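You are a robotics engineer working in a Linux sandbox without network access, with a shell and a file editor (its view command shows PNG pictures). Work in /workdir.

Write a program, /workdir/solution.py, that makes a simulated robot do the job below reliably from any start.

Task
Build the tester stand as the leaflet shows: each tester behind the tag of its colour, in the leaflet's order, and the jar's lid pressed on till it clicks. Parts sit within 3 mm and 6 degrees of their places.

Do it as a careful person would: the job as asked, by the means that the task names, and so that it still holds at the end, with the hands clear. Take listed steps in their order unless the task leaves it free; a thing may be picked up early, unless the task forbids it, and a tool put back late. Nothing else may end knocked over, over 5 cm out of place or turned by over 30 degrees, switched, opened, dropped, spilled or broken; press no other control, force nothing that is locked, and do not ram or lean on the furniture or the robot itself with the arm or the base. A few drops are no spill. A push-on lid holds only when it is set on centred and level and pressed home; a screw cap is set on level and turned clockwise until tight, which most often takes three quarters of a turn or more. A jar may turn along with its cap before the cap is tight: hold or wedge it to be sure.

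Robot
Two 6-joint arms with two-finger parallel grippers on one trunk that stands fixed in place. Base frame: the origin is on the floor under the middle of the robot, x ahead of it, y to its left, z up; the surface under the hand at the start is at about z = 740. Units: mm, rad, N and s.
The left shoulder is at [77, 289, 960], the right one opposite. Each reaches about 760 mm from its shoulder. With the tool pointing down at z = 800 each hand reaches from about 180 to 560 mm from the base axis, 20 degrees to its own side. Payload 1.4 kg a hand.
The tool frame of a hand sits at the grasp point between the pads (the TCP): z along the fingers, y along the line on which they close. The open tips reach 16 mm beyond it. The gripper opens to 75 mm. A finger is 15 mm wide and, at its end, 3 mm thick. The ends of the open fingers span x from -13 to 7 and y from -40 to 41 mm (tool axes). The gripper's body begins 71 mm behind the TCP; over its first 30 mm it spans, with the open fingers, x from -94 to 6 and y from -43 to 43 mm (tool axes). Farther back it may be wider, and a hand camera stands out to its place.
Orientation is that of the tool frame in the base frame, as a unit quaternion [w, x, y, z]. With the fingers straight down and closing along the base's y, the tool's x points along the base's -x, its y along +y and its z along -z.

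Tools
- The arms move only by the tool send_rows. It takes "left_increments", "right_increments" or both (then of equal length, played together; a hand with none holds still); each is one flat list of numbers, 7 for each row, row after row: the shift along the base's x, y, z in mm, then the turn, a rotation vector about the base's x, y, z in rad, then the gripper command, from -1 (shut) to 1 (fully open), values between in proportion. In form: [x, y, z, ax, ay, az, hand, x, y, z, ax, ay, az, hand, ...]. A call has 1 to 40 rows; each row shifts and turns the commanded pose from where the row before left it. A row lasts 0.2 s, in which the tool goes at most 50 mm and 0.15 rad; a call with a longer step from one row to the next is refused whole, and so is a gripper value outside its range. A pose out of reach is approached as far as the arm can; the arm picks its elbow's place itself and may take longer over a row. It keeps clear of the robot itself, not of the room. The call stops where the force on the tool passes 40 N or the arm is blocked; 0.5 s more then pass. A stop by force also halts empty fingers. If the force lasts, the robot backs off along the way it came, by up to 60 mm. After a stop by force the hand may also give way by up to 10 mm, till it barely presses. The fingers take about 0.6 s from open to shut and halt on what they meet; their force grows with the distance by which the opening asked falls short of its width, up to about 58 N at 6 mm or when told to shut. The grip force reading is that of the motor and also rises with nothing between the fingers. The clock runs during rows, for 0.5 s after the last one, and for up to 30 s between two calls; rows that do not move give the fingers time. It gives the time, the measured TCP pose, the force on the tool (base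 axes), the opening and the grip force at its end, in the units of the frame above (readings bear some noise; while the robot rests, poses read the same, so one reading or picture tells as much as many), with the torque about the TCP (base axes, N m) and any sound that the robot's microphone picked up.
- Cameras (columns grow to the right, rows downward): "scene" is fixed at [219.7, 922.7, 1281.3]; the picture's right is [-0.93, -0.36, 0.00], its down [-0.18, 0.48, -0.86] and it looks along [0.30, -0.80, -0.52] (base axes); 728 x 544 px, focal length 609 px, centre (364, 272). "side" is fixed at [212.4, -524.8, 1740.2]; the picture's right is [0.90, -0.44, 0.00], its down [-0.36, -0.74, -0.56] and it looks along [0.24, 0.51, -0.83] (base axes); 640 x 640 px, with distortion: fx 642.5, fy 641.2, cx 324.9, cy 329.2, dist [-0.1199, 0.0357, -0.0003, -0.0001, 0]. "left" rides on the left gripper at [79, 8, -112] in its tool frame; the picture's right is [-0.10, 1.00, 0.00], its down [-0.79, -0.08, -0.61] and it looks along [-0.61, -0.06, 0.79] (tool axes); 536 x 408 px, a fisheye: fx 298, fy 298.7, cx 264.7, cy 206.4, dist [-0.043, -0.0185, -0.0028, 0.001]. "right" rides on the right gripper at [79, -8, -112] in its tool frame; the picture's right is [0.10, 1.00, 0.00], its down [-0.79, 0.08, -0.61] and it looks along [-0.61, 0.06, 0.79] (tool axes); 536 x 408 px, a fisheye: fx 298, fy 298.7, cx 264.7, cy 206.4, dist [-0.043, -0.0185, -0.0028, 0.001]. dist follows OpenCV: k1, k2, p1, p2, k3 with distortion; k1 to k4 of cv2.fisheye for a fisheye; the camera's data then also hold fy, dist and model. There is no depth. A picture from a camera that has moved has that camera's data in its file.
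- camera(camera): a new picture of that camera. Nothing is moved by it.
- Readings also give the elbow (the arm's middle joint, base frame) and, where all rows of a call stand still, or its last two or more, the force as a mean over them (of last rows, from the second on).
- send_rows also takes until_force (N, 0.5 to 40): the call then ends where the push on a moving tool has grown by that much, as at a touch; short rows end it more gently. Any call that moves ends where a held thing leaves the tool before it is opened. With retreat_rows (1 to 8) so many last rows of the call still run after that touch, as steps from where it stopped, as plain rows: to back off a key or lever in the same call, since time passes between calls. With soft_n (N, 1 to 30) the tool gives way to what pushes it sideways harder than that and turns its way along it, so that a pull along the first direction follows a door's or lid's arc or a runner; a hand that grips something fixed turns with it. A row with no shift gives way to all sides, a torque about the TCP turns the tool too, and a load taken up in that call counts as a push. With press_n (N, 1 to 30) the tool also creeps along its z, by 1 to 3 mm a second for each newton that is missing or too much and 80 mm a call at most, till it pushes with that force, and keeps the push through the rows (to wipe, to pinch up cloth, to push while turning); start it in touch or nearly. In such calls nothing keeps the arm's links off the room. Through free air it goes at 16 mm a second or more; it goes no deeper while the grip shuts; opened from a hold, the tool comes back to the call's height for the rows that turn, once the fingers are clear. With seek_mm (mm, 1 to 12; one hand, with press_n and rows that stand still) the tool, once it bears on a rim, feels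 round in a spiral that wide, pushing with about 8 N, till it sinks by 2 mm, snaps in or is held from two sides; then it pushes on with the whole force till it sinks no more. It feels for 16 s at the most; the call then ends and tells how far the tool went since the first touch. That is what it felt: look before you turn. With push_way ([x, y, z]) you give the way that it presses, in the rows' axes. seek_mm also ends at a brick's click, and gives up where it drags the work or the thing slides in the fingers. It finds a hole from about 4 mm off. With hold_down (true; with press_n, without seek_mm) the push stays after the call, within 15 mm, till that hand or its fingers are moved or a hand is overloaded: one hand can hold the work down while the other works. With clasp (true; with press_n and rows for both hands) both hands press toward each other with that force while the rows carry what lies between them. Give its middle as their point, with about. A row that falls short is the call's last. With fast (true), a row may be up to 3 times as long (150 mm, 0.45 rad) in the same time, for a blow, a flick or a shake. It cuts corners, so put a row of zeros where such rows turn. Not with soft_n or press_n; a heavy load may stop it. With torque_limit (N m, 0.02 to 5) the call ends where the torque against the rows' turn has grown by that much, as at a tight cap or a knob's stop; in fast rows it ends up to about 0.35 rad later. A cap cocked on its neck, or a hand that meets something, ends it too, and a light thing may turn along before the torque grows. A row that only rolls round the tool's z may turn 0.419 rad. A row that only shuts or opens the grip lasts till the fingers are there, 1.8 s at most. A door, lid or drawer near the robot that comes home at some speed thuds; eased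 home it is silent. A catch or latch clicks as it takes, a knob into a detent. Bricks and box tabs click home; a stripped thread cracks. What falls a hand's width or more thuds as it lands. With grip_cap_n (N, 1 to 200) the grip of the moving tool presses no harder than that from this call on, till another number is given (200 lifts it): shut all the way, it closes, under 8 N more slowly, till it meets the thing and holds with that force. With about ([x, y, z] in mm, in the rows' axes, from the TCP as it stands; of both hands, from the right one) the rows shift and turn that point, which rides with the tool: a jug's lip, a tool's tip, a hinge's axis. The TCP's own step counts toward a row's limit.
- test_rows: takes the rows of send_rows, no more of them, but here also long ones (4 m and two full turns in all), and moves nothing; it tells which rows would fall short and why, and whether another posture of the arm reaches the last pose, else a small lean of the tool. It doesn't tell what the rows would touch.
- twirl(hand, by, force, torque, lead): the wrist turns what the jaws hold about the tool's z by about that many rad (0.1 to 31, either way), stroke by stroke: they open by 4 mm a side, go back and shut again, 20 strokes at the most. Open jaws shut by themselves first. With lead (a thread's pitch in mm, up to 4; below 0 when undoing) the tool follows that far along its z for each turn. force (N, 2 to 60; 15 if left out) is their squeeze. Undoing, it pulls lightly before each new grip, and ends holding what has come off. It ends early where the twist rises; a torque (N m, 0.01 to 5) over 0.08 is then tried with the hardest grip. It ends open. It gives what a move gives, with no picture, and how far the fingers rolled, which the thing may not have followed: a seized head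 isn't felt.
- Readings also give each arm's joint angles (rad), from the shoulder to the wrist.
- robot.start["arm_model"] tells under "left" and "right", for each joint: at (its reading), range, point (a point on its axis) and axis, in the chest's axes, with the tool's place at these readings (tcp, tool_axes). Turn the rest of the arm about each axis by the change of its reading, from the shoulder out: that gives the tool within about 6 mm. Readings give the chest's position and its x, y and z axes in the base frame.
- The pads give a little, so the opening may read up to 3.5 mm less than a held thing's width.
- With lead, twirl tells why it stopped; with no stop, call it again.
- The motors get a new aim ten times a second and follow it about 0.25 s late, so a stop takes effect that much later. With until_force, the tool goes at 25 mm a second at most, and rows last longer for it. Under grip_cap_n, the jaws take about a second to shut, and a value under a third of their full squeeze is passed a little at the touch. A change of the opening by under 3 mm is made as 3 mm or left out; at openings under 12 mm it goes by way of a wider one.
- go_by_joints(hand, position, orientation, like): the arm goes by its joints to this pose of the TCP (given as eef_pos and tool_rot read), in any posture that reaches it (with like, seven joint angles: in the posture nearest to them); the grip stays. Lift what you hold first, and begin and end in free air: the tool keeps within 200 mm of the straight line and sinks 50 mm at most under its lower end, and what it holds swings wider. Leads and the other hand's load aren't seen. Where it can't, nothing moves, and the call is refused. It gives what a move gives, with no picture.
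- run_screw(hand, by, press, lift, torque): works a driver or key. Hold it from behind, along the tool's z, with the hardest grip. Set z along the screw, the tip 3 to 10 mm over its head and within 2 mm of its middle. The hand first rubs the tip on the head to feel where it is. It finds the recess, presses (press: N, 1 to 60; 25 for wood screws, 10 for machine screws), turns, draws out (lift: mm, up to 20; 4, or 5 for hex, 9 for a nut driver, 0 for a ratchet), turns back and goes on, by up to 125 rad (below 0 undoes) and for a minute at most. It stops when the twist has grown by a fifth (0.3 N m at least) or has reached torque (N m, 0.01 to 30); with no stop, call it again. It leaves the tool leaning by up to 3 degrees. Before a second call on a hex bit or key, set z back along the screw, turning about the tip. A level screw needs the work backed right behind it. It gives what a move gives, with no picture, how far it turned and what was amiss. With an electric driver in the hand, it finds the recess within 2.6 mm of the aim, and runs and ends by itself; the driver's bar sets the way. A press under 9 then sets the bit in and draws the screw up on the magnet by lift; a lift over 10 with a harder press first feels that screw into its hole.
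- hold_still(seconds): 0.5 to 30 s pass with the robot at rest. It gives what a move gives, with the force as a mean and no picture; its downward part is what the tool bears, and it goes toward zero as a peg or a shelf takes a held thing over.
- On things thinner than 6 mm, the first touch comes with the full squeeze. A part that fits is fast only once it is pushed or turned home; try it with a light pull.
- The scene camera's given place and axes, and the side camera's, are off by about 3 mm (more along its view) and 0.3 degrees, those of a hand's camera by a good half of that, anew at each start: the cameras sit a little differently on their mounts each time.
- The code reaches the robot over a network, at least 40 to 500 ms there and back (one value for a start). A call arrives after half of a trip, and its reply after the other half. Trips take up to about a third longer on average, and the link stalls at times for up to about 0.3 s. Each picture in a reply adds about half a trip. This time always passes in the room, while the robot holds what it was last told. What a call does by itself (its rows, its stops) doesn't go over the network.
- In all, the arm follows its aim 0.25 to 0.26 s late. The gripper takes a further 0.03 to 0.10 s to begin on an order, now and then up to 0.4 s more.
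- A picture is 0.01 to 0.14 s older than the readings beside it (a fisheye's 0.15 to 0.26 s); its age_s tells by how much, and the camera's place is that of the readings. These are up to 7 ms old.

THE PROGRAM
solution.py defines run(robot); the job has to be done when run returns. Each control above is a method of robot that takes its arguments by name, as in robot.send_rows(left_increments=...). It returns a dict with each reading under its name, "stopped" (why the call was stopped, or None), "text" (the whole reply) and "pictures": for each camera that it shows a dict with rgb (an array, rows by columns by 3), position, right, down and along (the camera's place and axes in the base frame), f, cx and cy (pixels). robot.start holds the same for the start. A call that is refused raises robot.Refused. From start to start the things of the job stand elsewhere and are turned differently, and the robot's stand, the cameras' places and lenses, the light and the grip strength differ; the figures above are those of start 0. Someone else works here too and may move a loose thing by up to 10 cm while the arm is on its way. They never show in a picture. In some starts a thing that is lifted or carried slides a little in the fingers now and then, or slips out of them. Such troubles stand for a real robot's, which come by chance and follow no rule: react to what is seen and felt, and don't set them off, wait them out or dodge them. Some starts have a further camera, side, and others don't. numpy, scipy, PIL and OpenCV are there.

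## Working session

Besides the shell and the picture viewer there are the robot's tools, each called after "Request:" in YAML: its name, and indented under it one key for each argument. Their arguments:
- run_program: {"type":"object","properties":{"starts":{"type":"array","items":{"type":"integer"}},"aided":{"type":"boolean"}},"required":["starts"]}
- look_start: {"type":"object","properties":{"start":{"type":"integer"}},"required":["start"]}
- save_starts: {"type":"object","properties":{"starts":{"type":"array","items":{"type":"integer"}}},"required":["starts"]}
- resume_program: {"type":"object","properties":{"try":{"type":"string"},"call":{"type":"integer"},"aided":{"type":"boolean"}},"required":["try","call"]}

Start 0 reads:
t: 0.0
left_eef_pos: [311.8, 110.8, 962.4]
left_tool_rot: [-0.006, 0.004, 1.0, -0.001]
left_contact_force: [-0.2, 0.1, -0.3]
left_torque: [0.04, 0.02, 0.0]
left_opening: 74.9
left_grip_force: 0.1
left_joint angles: [0.565, 0.312, 0.0, 1.536, 1.304, 1.562, 0.56]
left_elbow: [145.1, 245.9, 1211.0]
right_eef_pos: [232.7, -492.7, 960.4]
right_tool_rot: [-0.004, 0.004, 1.0, 0.003]
right_contact_force: [-0.6, 0.2, -0.5]
right_torque: [-0.02, 0.0, 0.03]
right_opening: 74.9
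right_grip_force: 0.0
right_joint angles: [-0.726, 0.08, 0.0, 1.82, 1.25, 1.573, -0.721]
right_elbow: [90.8, -327.0, 1223.2]
chest position: [-0.1, -0.0, 959.9]
chest axes: [[1.0, -0.0004, 0.0], [0.0004, 1.0, 0.0], [0.0, 0.0, 1.0]]
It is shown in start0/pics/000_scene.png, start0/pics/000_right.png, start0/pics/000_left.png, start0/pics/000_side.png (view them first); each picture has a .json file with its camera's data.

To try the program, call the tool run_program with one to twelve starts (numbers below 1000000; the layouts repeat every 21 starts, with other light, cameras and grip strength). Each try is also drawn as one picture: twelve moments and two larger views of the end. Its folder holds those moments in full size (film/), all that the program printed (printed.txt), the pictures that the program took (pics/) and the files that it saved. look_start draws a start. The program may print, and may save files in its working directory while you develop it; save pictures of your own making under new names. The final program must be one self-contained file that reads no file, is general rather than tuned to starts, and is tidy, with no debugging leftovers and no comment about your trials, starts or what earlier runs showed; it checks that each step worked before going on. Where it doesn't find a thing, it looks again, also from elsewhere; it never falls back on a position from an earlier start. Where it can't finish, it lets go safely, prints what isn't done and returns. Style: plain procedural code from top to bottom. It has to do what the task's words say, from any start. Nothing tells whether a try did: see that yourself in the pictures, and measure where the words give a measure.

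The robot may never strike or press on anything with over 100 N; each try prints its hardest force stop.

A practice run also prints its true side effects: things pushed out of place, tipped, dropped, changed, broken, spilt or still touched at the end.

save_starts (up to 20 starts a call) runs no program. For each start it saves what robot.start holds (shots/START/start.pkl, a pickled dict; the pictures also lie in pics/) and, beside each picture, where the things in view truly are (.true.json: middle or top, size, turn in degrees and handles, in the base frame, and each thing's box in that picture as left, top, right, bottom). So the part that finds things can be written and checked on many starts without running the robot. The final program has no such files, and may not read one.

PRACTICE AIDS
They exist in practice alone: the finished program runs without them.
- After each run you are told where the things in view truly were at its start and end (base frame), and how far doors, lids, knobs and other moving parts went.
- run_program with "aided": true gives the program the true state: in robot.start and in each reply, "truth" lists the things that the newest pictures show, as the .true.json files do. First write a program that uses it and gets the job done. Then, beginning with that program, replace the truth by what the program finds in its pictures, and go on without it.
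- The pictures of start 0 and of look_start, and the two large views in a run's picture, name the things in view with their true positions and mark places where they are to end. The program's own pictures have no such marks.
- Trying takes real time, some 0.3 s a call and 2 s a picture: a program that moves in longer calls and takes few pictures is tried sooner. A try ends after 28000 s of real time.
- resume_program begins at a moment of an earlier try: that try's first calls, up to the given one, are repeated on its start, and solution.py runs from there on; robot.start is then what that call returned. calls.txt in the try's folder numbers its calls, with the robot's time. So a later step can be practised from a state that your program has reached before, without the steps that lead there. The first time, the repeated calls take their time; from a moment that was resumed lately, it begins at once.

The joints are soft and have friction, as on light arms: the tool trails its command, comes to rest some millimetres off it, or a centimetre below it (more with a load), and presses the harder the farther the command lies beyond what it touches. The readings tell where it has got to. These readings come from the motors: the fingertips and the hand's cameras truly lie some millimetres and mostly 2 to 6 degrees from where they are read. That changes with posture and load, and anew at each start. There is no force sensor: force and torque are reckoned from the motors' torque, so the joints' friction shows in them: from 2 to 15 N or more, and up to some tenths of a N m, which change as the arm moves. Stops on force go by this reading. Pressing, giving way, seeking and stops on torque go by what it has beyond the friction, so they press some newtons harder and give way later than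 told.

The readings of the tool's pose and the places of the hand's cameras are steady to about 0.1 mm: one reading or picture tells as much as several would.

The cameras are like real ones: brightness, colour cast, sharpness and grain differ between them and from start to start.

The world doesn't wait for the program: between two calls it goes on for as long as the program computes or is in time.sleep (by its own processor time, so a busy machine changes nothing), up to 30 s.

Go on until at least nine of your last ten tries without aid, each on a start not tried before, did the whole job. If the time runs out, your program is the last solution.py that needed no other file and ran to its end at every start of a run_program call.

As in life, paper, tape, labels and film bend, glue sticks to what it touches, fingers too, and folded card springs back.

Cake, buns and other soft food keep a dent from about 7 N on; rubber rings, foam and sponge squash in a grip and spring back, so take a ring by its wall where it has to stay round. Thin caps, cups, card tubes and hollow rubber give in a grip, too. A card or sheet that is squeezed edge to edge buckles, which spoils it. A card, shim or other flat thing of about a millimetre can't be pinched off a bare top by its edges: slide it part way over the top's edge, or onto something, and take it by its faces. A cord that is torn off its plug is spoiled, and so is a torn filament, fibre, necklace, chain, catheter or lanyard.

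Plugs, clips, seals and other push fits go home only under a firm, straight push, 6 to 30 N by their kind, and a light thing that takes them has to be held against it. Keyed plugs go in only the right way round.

```bash
cd /workdir; ls -laR . | head -50; cat start0/pics/*.json | head -150; nproc; free -g
```

```text
.:
total 16
drwxr-xr-x  4 agent agent 4096 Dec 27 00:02 .
drwxr-xr-x 22 root  root  4096 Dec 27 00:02 ..
drwxr-xr-x  2 agent agent 4096 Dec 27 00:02 pics
drwxr-xr-x  3 agent agent 4096 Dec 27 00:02 start0

./pics:
total 8
drwxr-xr-x 2 agent agent 4096 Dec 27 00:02 .
drwxr-xr-x 4 agent agent 4096 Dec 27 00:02 ..

./start0:
total 12
drwxr-xr-x 3 agent agent 4096 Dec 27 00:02 .
drwxr-xr-x 4 agent agent 4096 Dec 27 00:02 ..
drwxr-xr-x 2 agent agent 4096 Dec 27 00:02 pics

./start0/pics:
total 1720
drwxr-xr-x 2 agent agent   4096 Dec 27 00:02 .
drwxr-xr-x 3 agent agent   4096 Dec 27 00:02 ..
-rw-r--r-- 1 agent agent    273 Jan  1  1970 000_left.json
-rw-r--r-- 1 agent agent 302577 Jan  1  1970 000_left.png
-rw-r--r-- 1 agent agent    272 Jan  1  1970 000_right.json
-rw-r--r-- 1 agent agent 332092 Jan  1  1970 000_right.png
-rw-r--r-- 1 agent agent    195 Jan  1  1970 000_scene.json
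-rw-r--r-- 1 agent agent 539083 Jan  1  1970 000_scene.png
-rw-r--r-- 1 agent agent    276 Jan  1  1970 000_side.json
-rw-r--r-- 1 agent agent 556598 Jan  1  1970 000_side.png
{"position": [234.2, 118.9, 1074.9], "right": [0.1026, 0.9947, -0.0042], "down": [0.7941, -0.0794, 0.6025], "along": [0.599, -0.0652, -0.7981], "f": 298.0, "cx": 264.7, "cy": 206.4, "fy": 298.7, "dist": [-0.043, -0.0185, -0.0028, 0.001], "model": "fisheye", "age_s": 0.218}{"position": [154.9, -500.0, 1073.8], "right": [-0.0919, 0.9957, 0.005], "down": [0.7922, 0.0701, 0.6061], "along": [0.6032, 0.0597, -0.7953], "f": 298.0, "cx": 264.7, "cy": 206.4, "fy": 298.7, "dist": [-0.043, -0.0185, -0.0028, 0.001], "model": "fisheye", "age_s": 0.225}{"position": [219.7, 922.7, 1281.3], "right": [-0.9344, -0.3563, 0.0], "down": [-0.1846, 0.484, -0.8554], "along": [0.3047, -0.7992, -0.518], "f": 609.0, "cx": 364.0, "cy": 272.0, "age_s": 0.104}{"position": [212.4, -524.8, 1740.2], "right": [0.9002, -0.4356, 0.0], "down": [-0.3603, -0.7445, -0.5621], "along": [0.2448, 0.506, -0.8271], "f": 642.5, "cx": 324.9, "cy": 329.2, "fy": 641.2, "dist": [-0.1199, 0.0357, -0.0003, -0.0001, 0], "model": "radial", "age_s": 0.081}2
               total        used        free      shared  buff/cache   available
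Mem:               3           0           3           0           0           3
Swap:              0           0           0
```

View /workdir/start0/pics/000_scene.png

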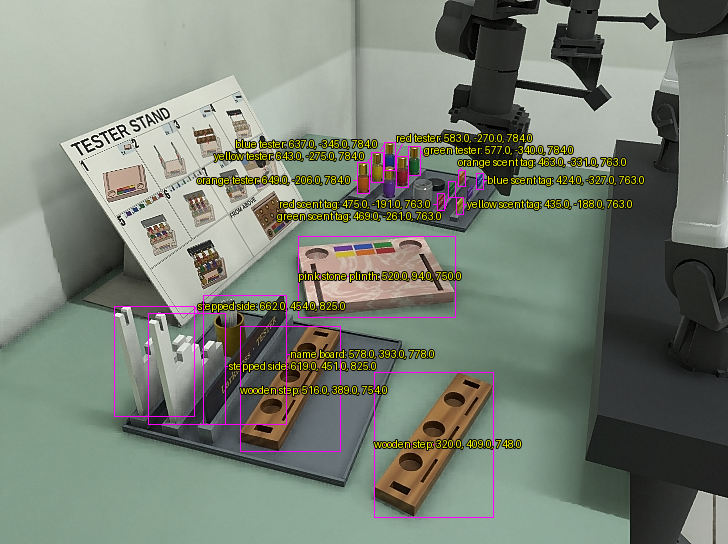

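View /workdir/start0/pics/000_right.png

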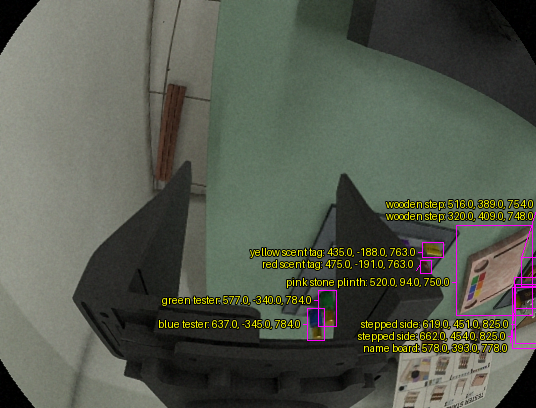

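View /workdir/start0/pics/000_left.png

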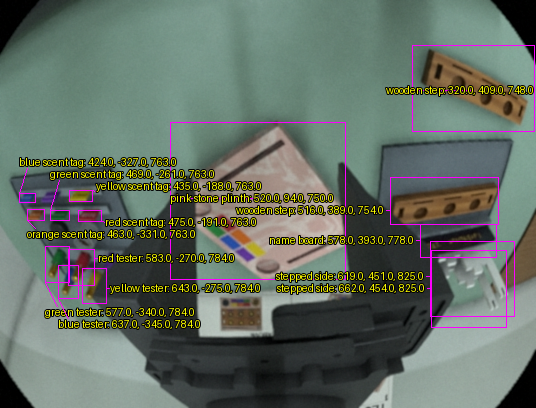

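View /workdir/start0/pics/000_side.png

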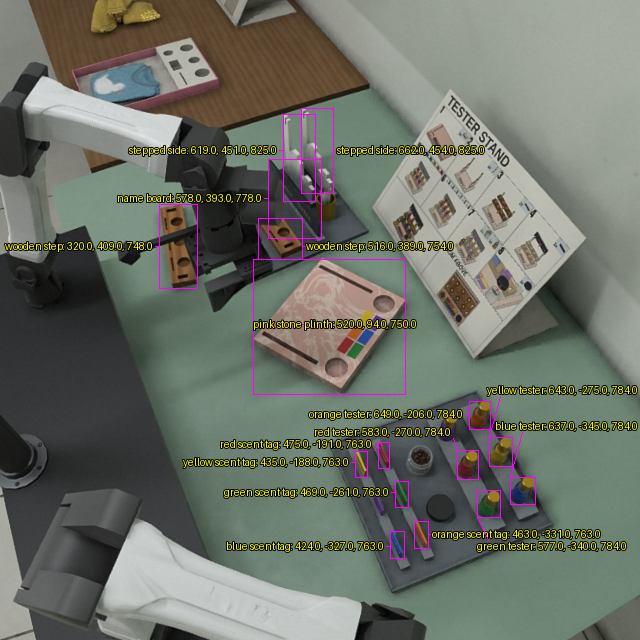

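Request:
save_starts:
  starts: [0,1,2,3,4,5,6,7,8,9,10,11,12,13,14,15,16,17,18,19]

```text
shots/0: start.pkl, pics/000_scene.true.json, pics/000_right.true.json, pics/000_left.true.json, pics/000_side.true.json
shots/1: start.pkl, pics/000_scene.true.json, pics/000_right.true.json, pics/000_left.true.json, pics/000_side.true.json
shots/2: start.pkl, pics/000_scene.true.json, pics/000_right.true.json, pics/000_left.true.json, pics/000_side.true.json
shots/3: start.pkl, pics/000_scene.true.json, pics/000_right.true.json, pics/000_left.true.json, pics/000_side.true.json
shots/4: start.pkl, pics/000_scene.true.json, pics/000_right.true.json, pics/000_left.true.json, pics/000_side.true.json
shots/5: start.pkl, pics/000_scene.true.json, pics/000_right.true.json, pics/000_left.true.json, pics/000_side.true.json
shots/6: start.pkl, pics/000_scene.true.json, pics/000_right.true.json, pics/000_left.true.json, pics/000_side.true.json
shots/7: start.pkl, pics/000_scene.true.json, pics/000_right.true.json, pics/000_left.true.json, pics/000_side.true.json
shots/8: start.pkl, pics/000_scene.true.json, pics/000_right.true.json, pics/000_left.true.json, pics/000_side.true.json
shots/9: start.pkl, pics/000_scene.true.json, pics/000_right.true.json, pics/000_left.true.json, pics/000_side.true.json
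shots/10: start.pkl, pics/000_scene.true.json, pics/000_right.true.json, pics/000_left.true.json, pics/000_side.true.json
shots/11: start.pkl, pics/000_scene.true.json, pics/000_right.true.json, pics/000_left.true.json, pics/000_side.true.json
shots/12: start.pkl, pics/000_scene.true.json, pics/000_right.true.json, pics/000_left.true.json, pics/000_side.true.json
shots/13: start.pkl, pics/000_scene.true.json, pics/000_right.true.json, pics/000_left.true.json, pics/000_side.true.json
shots/14: start.pkl, pics/000_scene.true.json, pics/000_right.true.json, pics/000_left.true.json, pics/000_side.true.json
shots/15: start.pkl, pics/000_scene.true.json, pics/000_right.true.json, pics/000_left.true.json, pics/000_side.true.json
shots/16: start.pkl, pics/000_scene.true.json, pics/000_right.true.json, pics/000_left.true.json, pics/000_side.true.json
shots/17: start.pkl, pics/000_scene.true.json, pics/000_right.true.json, pics/000_left.true.json, pics/000_side.true.json
shots/18: start.pkl, pics/000_scene.true.json, pics/000_right.true.json, pics/000_left.true.json, pics/000_side.true.json
shots/19: start.pkl, pics/000_scene.true.json, pics/000_right.true.json, pics/000_left.true.json, pics/000_side.true.json
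```

Request:
look_start:
  start: 1

```text
t: 0.0
left_eef_pos: [306.9, 128.0, 1001.4]
left_tool_rot: [0.0, 0.003, 1.0, -0.007]
left_contact_force: [-0.2, -0.2, -1.0]
left_torque: [0.01, 0.01, 0.02]
left_opening: 75.0
left_grip_force: 0.1
left_joint angles: [0.529, 0.25, 0.0, 1.457, 1.426, 1.559, 0.524]
left_elbow: [134.0, 256.9, 1215.9]
right_eef_pos: [254.9, -475.2, 1005.6]
right_tool_rot: [0.003, 0.004, 1.0, -0.002]
right_contact_force: [0.4, -1.0, 0.0]
right_torque: [-0.01, 0.0, 0.02]
right_opening: 75.0
right_grip_force: 0.1
right_joint angles: [-0.634, 0.091, 0.0, 1.628, 1.417, 1.571, -0.625]
right_elbow: [95.0, -326.0, 1223.0]
chest position: [0.1, -0.1, 959.9]
chest axes: [[1.0, -0.0004, 0.0], [0.0004, 1.0, 0.0], [0.0, 0.0, 1.0]]
pictures: runs/002_start1/pics/000_scene.png, runs/002_start1/pics/000_right.png, runs/002_start1/pics/000_left.png, runs/002_start1/pics/000_side.png
```

```bash
cd /workdir; ls shots/0 shots/0/pics runs/*; python3 -c "
import json,pickle
d=json.load(open('shots/0/pics/000_side.true.json'))
print(json.dumps(d)[:9000])
s=pickle.load(open('shots/0/start.pkl','rb'))
for k,v in s.items():
    if k=='pictures':
        for c,p in v.items(): print(c,{a:(b if a!='rgb' else b.shape) for a,b in p.items()})
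    else: print(k,v)
"; python3 -V; python3 -c "import cv2,numpy,scipy;print(cv2.__version__,numpy.__version__,scipy.__version__)"; pip list 2>/dev/null
```

```text
runs/002_start1:
pics

shots/0:
pics
start.pkl

shots/0/pics:
000_left.json
000_left.png
000_left.true.json
000_right.json
000_right.png
000_right.true.json
000_scene.json
000_scene.png
000_scene.true.json
000_side.json
000_side.png
000_side.true.json
{"time_s": 0.0, "things": [{"name": "pink stone plinth", "centre": [520.0, 94.0, 750.0], "size": [230.0, 190.0, 20.0], "yaw": 31.0, "tilt": 0, "foot_top_z": [740.0, 760.0], "box": [253, 259, 405, 394]}, {"name": "stepped side", "centre": [619.0, 451.0, 825.0], "size": [8.0, 120.0, 155.0], "yaw": 4.0, "tilt": 0, "foot_top_z": [748.0, 903.0], "box": [283, 114, 315, 201]}, {"name": "stepped side", "centre": [662.0, 454.0, 825.0], "size": [8.0, 120.0, 155.0], "yaw": 4.0, "tilt": 0, "foot_top_z": [748.0, 903.0], "box": [301, 108, 333, 193]}, {"name": "wooden step", "centre": [320.0, 409.0, 748.0], "size": [216.0, 48.0, 16.0], "yaw": -101.0, "tilt": 0, "foot_top_z": [740.0, 756.0], "box": [159, 204, 197, 288]}, {"name": "wooden step", "centre": [516.0, 389.0, 754.0], "size": [216.0, 48.0, 16.0], "yaw": -86.0, "tilt": 0, "foot_top_z": [746.0, 762.0], "box": [258, 218, 302, 259]}, {"name": "name board", "centre": [578.0, 393.0, 778.0], "size": [222.0, 4.0, 60.0], "yaw": -86.0, "tilt": 0, "foot_top_z": [748.0, 808.0], "box": [268, 159, 321, 238]}, {"name": "red scent tag", "centre": [475.0, -191.0, 763.0], "size": [36.0, 3.0, 30.0], "yaw": -95.0, "tilt": 0, "foot_top_z": [748.0, 778.0], "box": [378, 442, 389, 468]}, {"name": "red tester", "centre": [583.0, -270.0, 784.0], "size": [25.0, 25.0, 72.0], "yaw": -95.0, "tilt": 0, "foot_top_z": [748.0, 820.0], "box": [457, 450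, 478, 479]}, {"name": "orange scent tag", "centre": [463.0, -331.0, 763.0], "size": [36.0, 3.0, 30.0], "yaw": -95.0, "tilt": 0, "foot_top_z": [748.0, 778.0], "box": [414, 521, 428, 548]}, {"name": "orange tester", "centre": [649.0, -206.0, 784.0], "size": [25.0, 25.0, 72.0], "yaw": -95.0, "tilt": 0, "foot_top_z": [748.0, 820.0], "box": [469, 401, 490, 429]}, {"name": "yellow scent tag", "centre": [435.0, -188.0, 763.0], "size": [36.0, 3.0, 30.0], "yaw": -95.0, "tilt": 0, "foot_top_z": [748.0, 778.0], "box": [355, 451, 367, 477]}, {"name": "yellow tester", "centre": [643.0, -275.0, 784.0], "size": [25.0, 25.0, 72.0], "yaw": -95.0, "tilt": 0, "foot_top_z": [748.0, 820.0], "box": [489, 437, 512, 466]}, {"name": "green scent tag", "centre": [469.0, -261.0, 763.0], "size": [36.0, 3.0, 30.0], "yaw": -95.0, "tilt": 0, "foot_top_z": [748.0, 778.0], "box": [395, 481, 408, 507]}, {"name": "green tester", "centre": [577.0, -340.0, 784.0], "size": [25.0, 25.0, 72.0], "yaw": -95.0, "tilt": 0, "foot_top_z": [748.0, 820.0], "box": [477, 490, 500, 517]}, {"name": "blue scent tag", "centre": [424.0, -327.0, 763.0], "size": [36.0, 3.0, 30.0], "yaw": -95.0, "tilt": 0, "foot_top_z": [748.0, 778.0], "box": [390, 531, 404, 558]}, {"name": "blue tester", "centre": [637.0, -345.0, 784.0], "size": [25.0, 25.0, 72.0], "yaw": -95.0, "tilt": 0, "foot_top_z": [748.0, 820.0], "box": [510, 477, 535, 504]}]}
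stopped None
text t: 0.0
left_eef_pos: [311.8, 110.8, 962.4]
left_tool_rot: [-0.006, 0.004, 1.0, -0.001]
left_contact_force: [-0.2, 0.1, -0.3]
left_torque: [0.04, 0.02, 0.0]
left_opening: 74.9
left_grip_force: 0.1
left_joint angles: [0.565, 0.312, 0.0, 1.536, 1.304, 1.562, 0.56]
left_elbow: [145.1, 245.9, 1211.0]
right_eef_pos: [232.7, -492.7, 960.4]
right_tool_rot: [-0.004, 0.004, 1.0, 0.003]
right_contact_force: [-0.6, 0.2, -0.5]
right_torque: [-0.02, 0.0, 0.03]
right_opening: 74.9
right_grip_force: 0.0
right_joint angles: [-0.726, 0.08, 0.0, 1.82, 1.25, 1.573, -0.721]
right_elbow: [90.8, -327.0, 1223.2]
chest position: [-0.1, -0.0, 959.9]
chest axes: [[1.0, -0.0004, 0.0], [0.0004, 1.0, 0.0], [0.0, 0.0, 1.0]]
t 0.0
left_eef_pos [311.8, 110.8, 962.4]
left_tool_rot [-0.006, 0.004, 1.0, -0.001]
left_contact_force [-0.2, 0.1, -0.3]
left_torque [0.04, 0.02, 0.0]
left_opening 74.9
left_grip_force 0.1
left_joint angles [0.565, 0.312, 0.0, 1.536, 1.304, 1.562, 0.56]
left_elbow [145.1, 245.9, 1211.0]
right_eef_pos [232.7, -492.7, 960.4]
right_tool_rot [-0.004, 0.004, 1.0, 0.003]
right_contact_force [-0.6, 0.2, -0.5]
right_torque [-0.02, 0.0, 0.03]
right_opening 74.9
right_grip_force 0.0
right_joint angles [-0.726, 0.08, 0.0, 1.82, 1.25, 1.573, -0.721]
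right_elbow [90.8, -327.0, 1223.2]
chest position [-0.1, -0.0, 959.9]
chest axes [[1.0, -0.0004, 0.0], [0.0004, 1.0, 0.0], [0.0, 0.0, 1.0]]
scene {'position': array([ 219.7,  922.7, 1281.3]), 'right': array([-0.9344, -0.3563,  0.    ]), 'down': array([-0.1846,  0.484 , -0.8554]), 'along': array([ 0.3047, -0.7992, -0.518 ]), 'f': 609.0, 'cx': 364.0, 'cy': 272.0, 'age_s': 0.104, 'rgb': (544, 728, 3)}
right {'position': array([ 154.9, -500. , 1073.8]), 'right': array([-0.0919,  0.9957,  0.005 ]), 'down': array([0.7922, 0.0701, 0.6061]), 'along': array([ 0.6032,  0.0597, -0.7953]), 'f': 298.0, 'cx': 264.7, 'cy': 206.4, 'fy': 298.7, 'dist': array([-0.043 , -0.0185, -0.0028,  0.001 ]), 'model': 'fisheye', 'age_s': 0.225, 'rgb': (408, 536, 3)}
left {'position': array([ 234.2,  118.9, 1074.9]), 'right': array([ 0.1026,  0.9947, -0.0042]), 'down': array([ 0.7941, -0.0794,  0.6025]), 'along': array([ 0.599 , -0.0652, -0.7981]), 'f': 298.0, 'cx': 264.7, 'cy': 206.4, 'fy': 298.7, 'dist': array([-0.043 , -0.0185, -0.0028,  0.001 ]), 'model': 'fisheye', 'age_s': 0.218, 'rgb': (408, 536, 3)}
side {'position': array([ 212.4, -524.8, 1740.2]), 'right': array([ 0.9002, -0.4356,  0.    ]), 'down': array([-0.3603, -0.7445, -0.5621]), 'along': array([ 0.2448,  0.506 , -0.8271]), 'f': 642.5, 'cx': 324.9, 'cy': 329.2, 'fy': 641.2, 'dist': array([-1.199e-01,  3.570e-02, -3.000e-04, -1.000e-04,  0.000e+00]), 'model': 'radial', 'age_s': 0.081, 'rgb': (640, 640, 3)}
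arm_model {'left': {'at': [0.56584, 0.31206, 0.0, 1.53537, 1.30324, 1.56242, 0.55973], 'range': [[-2.58309, 3.01942], [-1.53589, 2.05949], [0.0, 0.0], [0.03491, 3.05433], [-1.53589, 1.53589], [0.03491, 3.10669], [-2.05949, 2.05949]], 'point': [[60.0, 300.0, -40.9], [76.9, 289.3, 0.0], [76.9, 289.3, 0.0], [145.3, 245.8, 251.2], [358.1, 110.6, 242.0], [390.9, 89.9, 167.7], [357.1, 111.0, 132.7]], 'axis': [[0.0, 0.0, -1.0], [0.5361, 0.8441, 0.0], [0.0, 0.0, 0.0], [0.5361, 0.8441, 0.0], [0.5361, 0.8441, 0.0], [0.8441, -0.5361, -0.0091], [0.0122, 0.0022, 0.9999]], 'slides': [False, False, False, False, False, False, False], 'tcp': [311.5, 110.9, 2.3], 'tool_axes': [[-0.9999, 0.006, 0.0122], [0.006, 1.0, -0.0022], [-0.0122, -0.0022, -0.9999]]}, 'right': {'at': [-0.72606, 0.08081, 0.0, 1.82073, 1.24878, 1.57237, -0.72012], 'range': [[-2.58309, 3.01942], [-1.53589, 2.05949], [0.0, 0.0], [0.03491, 3.05433], [-1.53589, 1.53589], [0.03491, 3.10669], [-2.05949, 2.05949]], 'point': [[60.0, -300.0, -40.9], [75.0, -313.3, 0.0], [75.0, -313.3, 0.0], [90.9, -327.4, 263.1], [278.8, -494.2, 240.3], [307.8, -520.0, 166.0], [278.0, -493.6, 131.0]], 'axis': [[0.0, 0.0, 1.0], [0.664, 0.7478, 0.0], [0.0, 0.0, 0.0], [0.664, 0.7478, 0.0], [0.664, 0.7478, 0.0], [-0.7477, 0.664, 0.0088], [-0.0076, 0.0047, -1.0]], 'slides': [False, False, False, False, False, False, False], 'tcp': [233.0, -492.8, 0.4], 'tool_axes': [[-1.0, 0.006, 0.0076], [0.0061, 1.0, 0.0047], [-0.0076, 0.0047, -1.0]]}}
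Python 3.13.15
4.12.0 2.3.5 1.16.1
```

View /workdir/runs/002_start1/pics/000_scene.png

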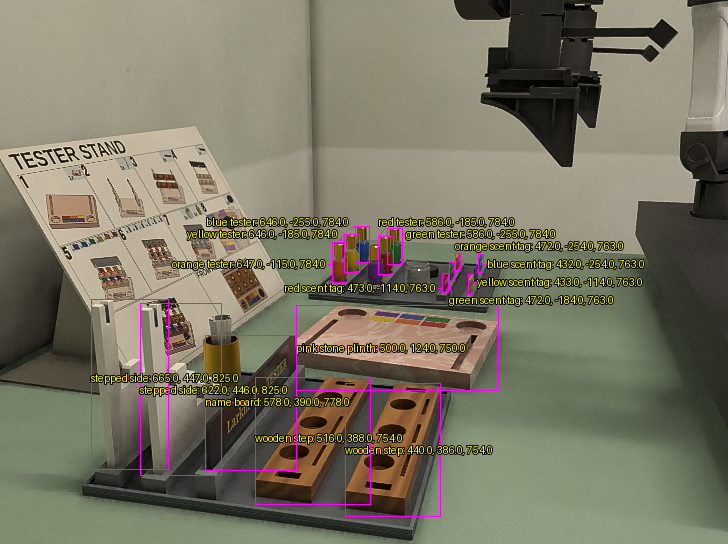

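View /workdir/runs/002_start1/pics/000_side.png

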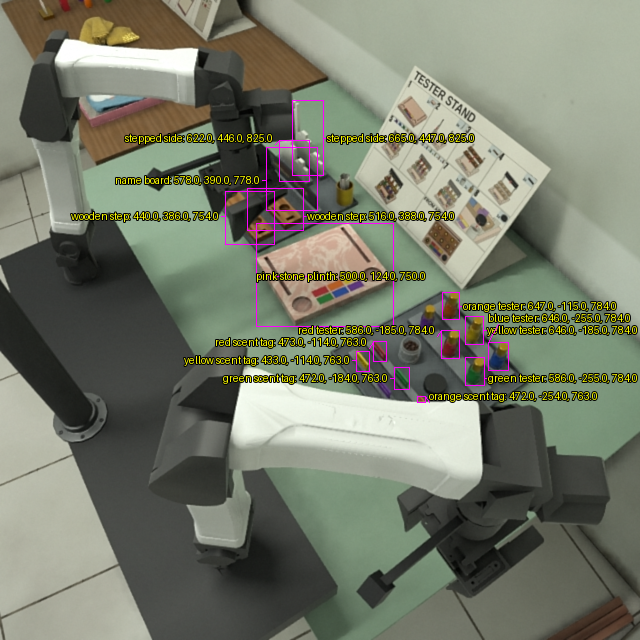

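```bash
cd /workdir; mkdir -p tools viz; cat > tools/survey.py <<'E'
import json,pickle,glob,numpy as np,cv2
for s in range(20):
    st=pickle.load(open(f'shots/{s}/start.pkl','rb'))
    T={}
    for f in glob.glob(f'shots/{s}/pics/*.true.json'):
        for t in json.load(open(f))['things']:
            T[(t['name'],tuple(t['centre']))]=t
    print('== start',s,list(st['pictures']),st['pictures']['scene']['position'],st['pictures']['scene']['f'],st['left_eef_pos'],st['right_eef_pos'],st['chest position'])
    for k,t in sorted(T.items()):
        print('   ',t['name'],t['centre'],t['size'],t['yaw'],t['tilt'],{a:b for a,b in t.items() if a not in('name','centre','size','yaw','tilt','box','foot_top_z')} or '')
E
python3 tools/survey.py | head -150
python3 - <<'E'
import pickle,numpy as np,cv2
for cam in ['scene','side']:
  ims=[]
  for s in range(20):
    st=pickle.load(open(f'/workdir/shots/{s}/start.pkl','rb'))
    if cam in st['pictures']:
        im=st['pictures'][cam]['rgb'][...,::-1].copy()
        cv2.putText(im,str(s),(10,30),0,1,(0,0,255),2); ims.append(im)
  for k in range(0,len(ims),6):
    g=ims[k:k+6]
    while len(g)<6: g.append(np.zeros_like(ims[0]))
    cv2.imwrite(f'/workdir/viz/{cam}_{k//6}.png',np.vstack([np.hstack(g[:3]),np.hstack(g[3:])]))
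E
```

```text
== start 0 ['scene', 'right', 'left', 'side'] [ 219.7  922.7 1281.3] 609.0 [311.8, 110.8, 962.4] [232.7, -492.7, 960.4] [-0.1, -0.0, 959.9]
    blue scent tag [424.0, -327.0, 763.0] [36.0, 3.0, 30.0] -95.0 0 
    blue tester [637.0, -345.0, 784.0] [25.0, 25.0, 72.0] -95.0 0 
    green scent tag [469.0, -261.0, 763.0] [36.0, 3.0, 30.0] -95.0 0 
    green tester [577.0, -340.0, 784.0] [25.0, 25.0, 72.0] -95.0 0 
    name board [578.0, 393.0, 778.0] [222.0, 4.0, 60.0] -86.0 0 
    orange scent tag [463.0, -331.0, 763.0] [36.0, 3.0, 30.0] -95.0 0 
    orange tester [649.0, -206.0, 784.0] [25.0, 25.0, 72.0] -95.0 0 
    pink stone plinth [520.0, 94.0, 750.0] [230.0, 190.0, 20.0] 31.0 0 
    red scent tag [475.0, -191.0, 763.0] [36.0, 3.0, 30.0] -95.0 0 
    red tester [583.0, -270.0, 784.0] [25.0, 25.0, 72.0] -95.0 0 
    stepped side [619.0, 451.0, 825.0] [8.0, 120.0, 155.0] 4.0 0 
    stepped side [662.0, 454.0, 825.0] [8.0, 120.0, 155.0] 4.0 0 
    wooden step [320.0, 409.0, 748.0] [216.0, 48.0, 16.0] -101.0 0 
    wooden step [516.0, 389.0, 754.0] [216.0, 48.0, 16.0] -86.0 0 
    yellow scent tag [435.0, -188.0, 763.0] [36.0, 3.0, 30.0] -95.0 0 
    yellow tester [643.0, -275.0, 784.0] [25.0, 25.0, 72.0] -95.0 0 
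== start 1 ['scene', 'right', 'left', 'side'] [ 316.8  981.2 1077.7] 725.2 [306.9, 128.0, 1001.4] [254.9, -475.2, 1005.6] [0.1, -0.1, 959.9]
    blue scent tag [432.0, -254.0, 763.0] [36.0, 3.0, 30.0] -90.0 0 
    blue tester [646.0, -255.0, 784.0] [25.0, 25.0, 72.0] -90.0 0 
    green scent tag [472.0, -184.0, 763.0] [36.0, 3.0, 30.0] -90.0 0 
    green tester [586.0, -255.0, 784.0] [25.0, 25.0, 72.0] -90.0 0 
    name board [578.0, 390.0, 778.0] [222.0, 4.0, 60.0] -88.0 0 
    orange scent tag [472.0, -254.0, 763.0] [36.0, 3.0, 30.0] -90.0 0 
    orange tester [647.0, -115.0, 784.0] [25.0, 25.0, 72.0] -90.0 0 
    pink stone plinth [500.0, 124.0, 750.0] [230.0, 190.0, 20.0] -5.0 0 
    red scent tag [473.0, -114.0, 763.0] [36.0, 3.0, 30.0] -90.0 0 
    red tester [586.0, -185.0, 784.0] [25.0, 25.0, 72.0] -90.0 0 
    stepped side [622.0, 446.0, 825.0] [8.0, 120.0, 155.0] 2.0 0 
    stepped side [665.0, 447.0, 825.0] [8.0, 120.0, 155.0] 2.0 0 
    wooden step [440.0, 386.0, 754.0] [216.0, 48.0, 16.0] -88.0 0 
    wooden step [516.0, 388.0, 754.0] [216.0, 48.0, 16.0] -88.0 0 
    yellow scent tag [433.0, -114.0, 763.0] [36.0, 3.0, 30.0] -90.0 0 
    yellow tester [646.0, -185.0, 784.0] [25.0, 25.0, 72.0] -90.0 0 
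== start 2 ['scene', 'right', 'left', 'side'] [-257.6 1592.3 1547.8] 747.3 [349.7, 184.4, 962.9] [275.1, -447.7, 982.1] [-0.0, -0.1, 959.9]
    blue scent tag [436.0, -196.0, 763.0] [36.0, 3.0, 30.0] -92.0 0 
    blue tester [650.0, -202.0, 784.0] [25.0, 25.0, 72.0] -92.0 0 
    green scent tag [478.0, -128.0, 763.0] [36.0, 3.0, 30.0] -92.0 0 
    green tester [590.0, -201.0, 784.0] [25.0, 25.0, 72.0] -92.0 0 
    name board [563.0, 508.0, 778.0] [222.0, 4.0, 60.0] -83.0 0 
    orange scent tag [476.0, -198.0, 763.0] [36.0, 3.0, 30.0] -92.0 0 
    orange tester [654.0, -63.0, 784.0] [25.0, 25.0, 72.0] -92.0 0 
    pink stone plinth [520.0, 186.0, 750.0] [230.0, 190.0, 20.0] 179.0 0 
    red scent tag [480.0, -58.0, 763.0] [36.0, 3.0, 30.0] -92.0 0 
    red tester [592.0, -131.0, 784.0] [25.0, 25.0, 72.0] -92.0 0 
    stepped side [601.0, 568.0, 825.0] [8.0, 120.0, 155.0] 7.0 0 
    stepped side [643.0, 573.0, 825.0] [8.0, 120.0, 155.0] 7.0 0 
    wooden step [426.0, 491.0, 754.0] [216.0, 48.0, 16.0] -83.0 0 
    wooden step [501.0, 500.0, 754.0] [216.0, 48.0, 16.0] -83.0 0 
    yellow scent tag [440.0, -56.0, 763.0] [36.0, 3.0, 30.0] -92.0 0 
    yellow tester [652.0, -133.0, 784.0] [25.0, 25.0, 72.0] -92.0 0 
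== start 3 ['scene', 'right', 'left', 'side'] [ -18.   867.5 1222.3] 705.1 [311.4, 130.2, 984.4] [345.7, -191.0, 962.4] [0.1, 0.1, 960.1]
    blue scent tag [434.0, -250.0, 763.0] [36.0, 3.0, 30.0] -89.0 0 
    blue tester [648.0, -246.0, 784.0] [25.0, 25.0, 72.0] -89.0 0 
    green scent tag [473.0, -179.0, 763.0] [36.0, 3.0, 30.0] -89.0 0 
    green tester [588.0, -247.0, 784.0] [25.0, 25.0, 72.0] -89.0 0 
    name board [530.0, 449.0, 778.0] [222.0, 4.0, 60.0] -93.0 0 
    orange scent tag [474.0, -249.0, 763.0] [36.0, 3.0, 30.0] -89.0 0 
    orange tester [645.0, -106.0, 784.0] [25.0, 25.0, 72.0] -89.0 0 
    pink stone plinth [522.0, 127.0, 750.0] [230.0, 190.0, 20.0] 37.0 0 
    red scent tag [471.0, -109.0, 763.0] [36.0, 3.0, 30.0] -89.0 0 
    red tester [587.0, -177.0, 784.0] [25.0, 25.0, 72.0] -89.0 0 
    stepped side [578.0, 501.0, 825.0] [8.0, 120.0, 155.0] -3.0 0 
    stepped side [621.0, 498.0, 825.0] [8.0, 120.0, 155.0] -3.0 0 
    wooden step [392.0, 457.0, 754.0] [216.0, 48.0, 16.0] -93.0 0 
    wooden step [468.0, 452.0, 754.0] [216.0, 48.0, 16.0] -93.0 0 
    yellow scent tag [431.0, -110.0, 763.0] [36.0, 3.0, 30.0] -89.0 0 
    yellow tester [647.0, -176.0, 784.0] [25.0, 25.0, 72.0] -89.0 0 
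== start 4 ['scene', 'right', 'left', 'side'] [  60.2  920.3 1169.7] 656.6 [316.0, 105.2, 962.9] [242.0, -484.5, 959.8] [-0.1, 0.1, 959.9]
    blue scent tag [450.0, -311.0, 763.0] [36.0, 3.0, 30.0] -88.0 0 
    blue tester [664.0, -304.0, 784.0] [25.0, 25.0, 72.0] -88.0 0 
    green scent tag [487.0, -239.0, 763.0] [36.0, 3.0, 30.0] -88.0 0 
    green tester [604.0, -306.0, 784.0] [25.0, 25.0, 72.0] -88.0 0 
    name board [571.0, 423.0, 778.0] [222.0, 4.0, 60.0] -88.0 0 
    orange scent tag [490.0, -309.0, 763.0] [36.0, 3.0, 30.0] -88.0 0 
    orange tester [659.0, -164.0, 784.0] [25.0, 25.0, 72.0] -88.0 0 
    pink stone plinth [544.0, 119.0, 750.0] [230.0, 190.0, 20.0] 62.0 0 
    red scent tag [485.0, -169.0, 763.0] [36.0, 3.0, 30.0] -88.0 0 
    red tester [601.0, -236.0, 784.0] [25.0, 25.0, 72.0] -88.0 0 
    stepped side [614.0, 479.0, 825.0] [8.0, 120.0, 155.0] 2.0 0 
    stepped side [657.0, 480.0, 825.0] [8.0, 120.0, 155.0] 2.0 0 
    wooden step [292.0, 381.0, 748.0] [216.0, 48.0, 16.0] 85.0 0 
    wooden step [509.0, 421.0, 754.0] [216.0, 48.0, 16.0] -88.0 0 
    yellow scent tag [445.0, -171.0, 763.0] [36.0, 3.0, 30.0] -88.0 0 
    yellow tester [661.0, -234.0, 784.0] [25.0, 25.0, 72.0] -88.0 0 
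== start 5 ['scene', 'right', 'left', 'side'] [  74.   909.  1182.9] 666.0 [265.4, 61.9, 962.8] [238.0, -490.2, 1001.8] [-0.0, 0.0, 960.0]
    blue scent tag [425.0, -295.0, 763.0] [36.0, 3.0, 30.0] -90.0 0 
    blue tester [639.0, -295.0, 784.0] [25.0, 25.0, 72.0] -90.0 0 
    green scent tag [465.0, -225.0, 763.0] [36.0, 3.0, 30.0] -90.0 0 
    green tester [579.0, -295.0, 784.0] [25.0, 25.0, 72.0] -90.0 0 
    name board [555.0, 398.0, 778.0] [222.0, 4.0, 60.0] -85.0 0 
    orange scent tag [465.0, -295.0, 763.0] [36.0, 3.0, 30.0] -90.0 0 
    orange tester [639.0, -155.0, 784.0] [25.0, 25.0, 72.0] -90.0 0 
    pink stone plinth [499.0, 75.0, 750.0] [230.0, 190.0, 20.0] -137.0 0 
    red scent tag [465.0, -155.0, 763.0] [36.0, 3.0, 30.0] -90.0 0 
    red tester [579.0, -225.0, 784.0] [25.0, 25.0, 72.0] -90.0 0 
    stepped side [596.0, 457.0, 825.0] [8.0, 120.0, 155.0] 5.0 0 
    stepped side [638.0, 460.0, 825.0] [8.0, 120.0, 155.0] 5.0 0 
    wooden step [418.0, 387.0, 754.0] [216.0, 48.0, 16.0] -85.0 0 
    wooden step [493.0, 393.0, 754.0] [216.0, 48.0, 16.0] -85.0 0 
    yellow scent tag [425.0, -155.0, 763.0] [36.0, 3.0, 30.0] -90.0 0 
    yellow tester [639.0, -225.0, 784.0] [25.0, 25.0, 72.0] -90.0 0 
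== start 6 ['scene', 'right', 'left', 'side'] [-123.8  835.  1191.5] 561.9 [320.5, 89.6, 963.2] [247.7, -482.0, 998.8] [-0.0, -0.1, 959.9]
    blue scent tag [461.0, -303.0, 763.0] [36.0, 3.0, 30.0] -91.0 0 
    blue tester [675.0, -306.0, 784.0] [25.0, 25.0, 72.0] -91.0 0 
    green scent tag [502.0, -234.0, 763.0] [36.0, 3.0, 30.0] -91.0 0 
    green tester [615.0, -305.0, 784.0] [25.0, 25.0, 72.0] -91.0 0 
    name board [573.0, 447.0, 778.0] [222.0, 4.0, 60.0] -88.0 0 
    orange scent tag [501.0, -304.0, 763.0] [36.0, 3.0, 30.0] -91.0 0 
    orange tester [677.0, -166.0, 784.0] [25.0, 25.0, 72.0] -91.0 0 
    pink stone plinth [506.0, 126.0, 750.0] [230.0, 190.0, 20.0] 36.0 0 
    red scent tag [503.0, -164.0, 763.0] [36.0, 3.0, 30.0] -91.0 0 
    red tester [616.0, -235.0, 784.0] [25.0, 25.0, 72.0] -91.0 0 
    stepped side [616.0, 504.0, 825.0] [8.0, 120.0, 155.0] 2.0 0 
    stepped side [659.0, 506.0, 825.0] [8.0, 120.0, 155.0] 2.0 0 
    wooden step [315.0, 421.0, 748.0] [216.0, 48.0, 16.0] -99.0 0 
    wooden step [511.0, 444.0, 754.0] [216.0, 48.0, 16.0] -88.0 0 
    yellow scent tag [463.0, -163.0, 763.0] [36.0, 3.0, 30.0] -91.0 0 
    yellow tester [676.0, -236.0, 784.0] [25.0, 25.0, 72.0] -91.0 0 
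== start 7 ['scene', 'right', 'left', 'side'] [  27.4  835.7 1097.1] 712.7 [275.4, 16.5, 963.3] [342.7, -299.1, 961.8] [0.1, 0.0, 959.9]
    blue scent tag [436.0, -367.0, 763.0] [36.0, 3.0, 30.0] -93.0 0 
    blue tester [650.0, -380.0, 784.0] [25.0, 25.0, 72.0] -93.0 0 
    green scent tag [480.0, -300.0, 763.0] [36.0, 3.0, 30.0] -93.0 0 
    green tester [590.0, -376.0, 784.0] [25.0, 25.0, 72.0] -93.0 0 
    name board [541.0, 342.0, 778.0] [222.0, 4.0, 60.0] -86.0 0 
    orange scent tag [476.0, -370.0, 763.0] [36.0, 3.0, 30.0] -93.0 0 
    orange tester [658.0, -240.0, 784.0] [25.0, 25.0, 72.0] -93.0 0 
    pink stone plinth [472.0, 35.0, 750.0] [230.0, 190.0, 20.0] 121.0 0 
    red scent tag [485.0, -230.0, 763.0] [36.0, 3.0, 30.0] -93.0 0 
    red tester [594.0, -306.0, 784.0] [25.0, 25.0, 72.0] -93.0 0 
    stepped side [582.0, 401.0, 825.0] [8.0, 120.0, 155.0] 4.0 0 
    stepped side [625.0, 404.0, 825.0] [8.0, 120.0, 155.0] 4.0 0 
    wooden step [404.0, 332.0, 754.0] [216.0, 48.0, 16.0] -86.0 0 
    wooden step [479.0, 338.0, 754.0] [216.0, 48.0, 16.0] -86.0 0 
    yellow scent tag [445.0, -227.0, 763.0] [36.0, 3.0, 30.0] -93.0 0 
    yellow tester [654.0, -310.0, 784.0] [25.0, 25.0, 72.0] -93.0 0 
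== start 8 ['scene', 'right', 'left', 'side'] [ 251.7  955.2 1235.1] 649.3 [302.5, 139.5, 962.4] [252.5, -474.7, 959.7] [0.2, 0.1, 959.8]
    blue scent tag [434.0, -257.0, 763.0] [36.0, 3.0, 30.0] -91.0 0 
    blue tester [648.0, -261.0, 784.0] [25.0, 25.0, 72.0] -91.0 0 
    green scent tag [475.0, -188.0, 763.0] [36.0, 3.0, 30.0] -91.0 0 
    green tester [588.0, -259.0, 784.0] [25.0, 25.0, 72.0] -91.0 0 
    name board [568.0, 417.0, 778.0] [222.0, 4.0, 60.0] -94.0 0 
    orange scent tag [474.0, -257.0, 763.0] [36.0, 3.0, 30.0] -91.0 0 
    orange tester [650.0, -121.0, 784.0] [25.0, 25.0, 72.0] -91.0 0 
    pink stone plinth [536.0, 120.0, 750.0] [230.0, 190.0, 20.0] 100.0 0 
    red scent tag [476.0, -118.0, 763.0] [36.0, 3.0, 30.0] -91.0 0 
    red tester [589.0, -190.0, 784.0] [25.0, 25.0, 72.0] -91.0 0 
    stepped side [617.0, 469.0, 825.0] [8.0, 120.0, 155.0] -4.0 0 
    stepped side [660.0, 466.0, 825.0] [8.0, 120.0, 155.0] -4.0 0 
    wooden step [430.0, 427.0, 754.0] [216.0, 48.0, 16.0] -94.0 0 Traceback (most recent call last):
  File "/workdir/tools/survey.py", line 10, in <module>
    print('   ',t['name'],t['centre'],t['size'],t['yaw'],t['tilt'],{a:b for a,b in t.items() if a not in('name','centre','size','yaw','tilt','box','foot_top_z')} or '')
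    ~~~~~^^^^^^^^^^^^^^^^^^^^^^^^^^^^^^^^^^^^^^^^^^^^^^^^^^^^^^^^^^^^^^^^^^^^^^^^^^^^^^^^^^^^^^^^^^^^^^^^^^^^^^^^^^^^^^^^^^^^^^^^^^^^^^^^^^^^^^^^^^^^^^^^^^^^^^^^^^^^^^^
BrokenPipeError: [Errno 32] Broken pipe
```

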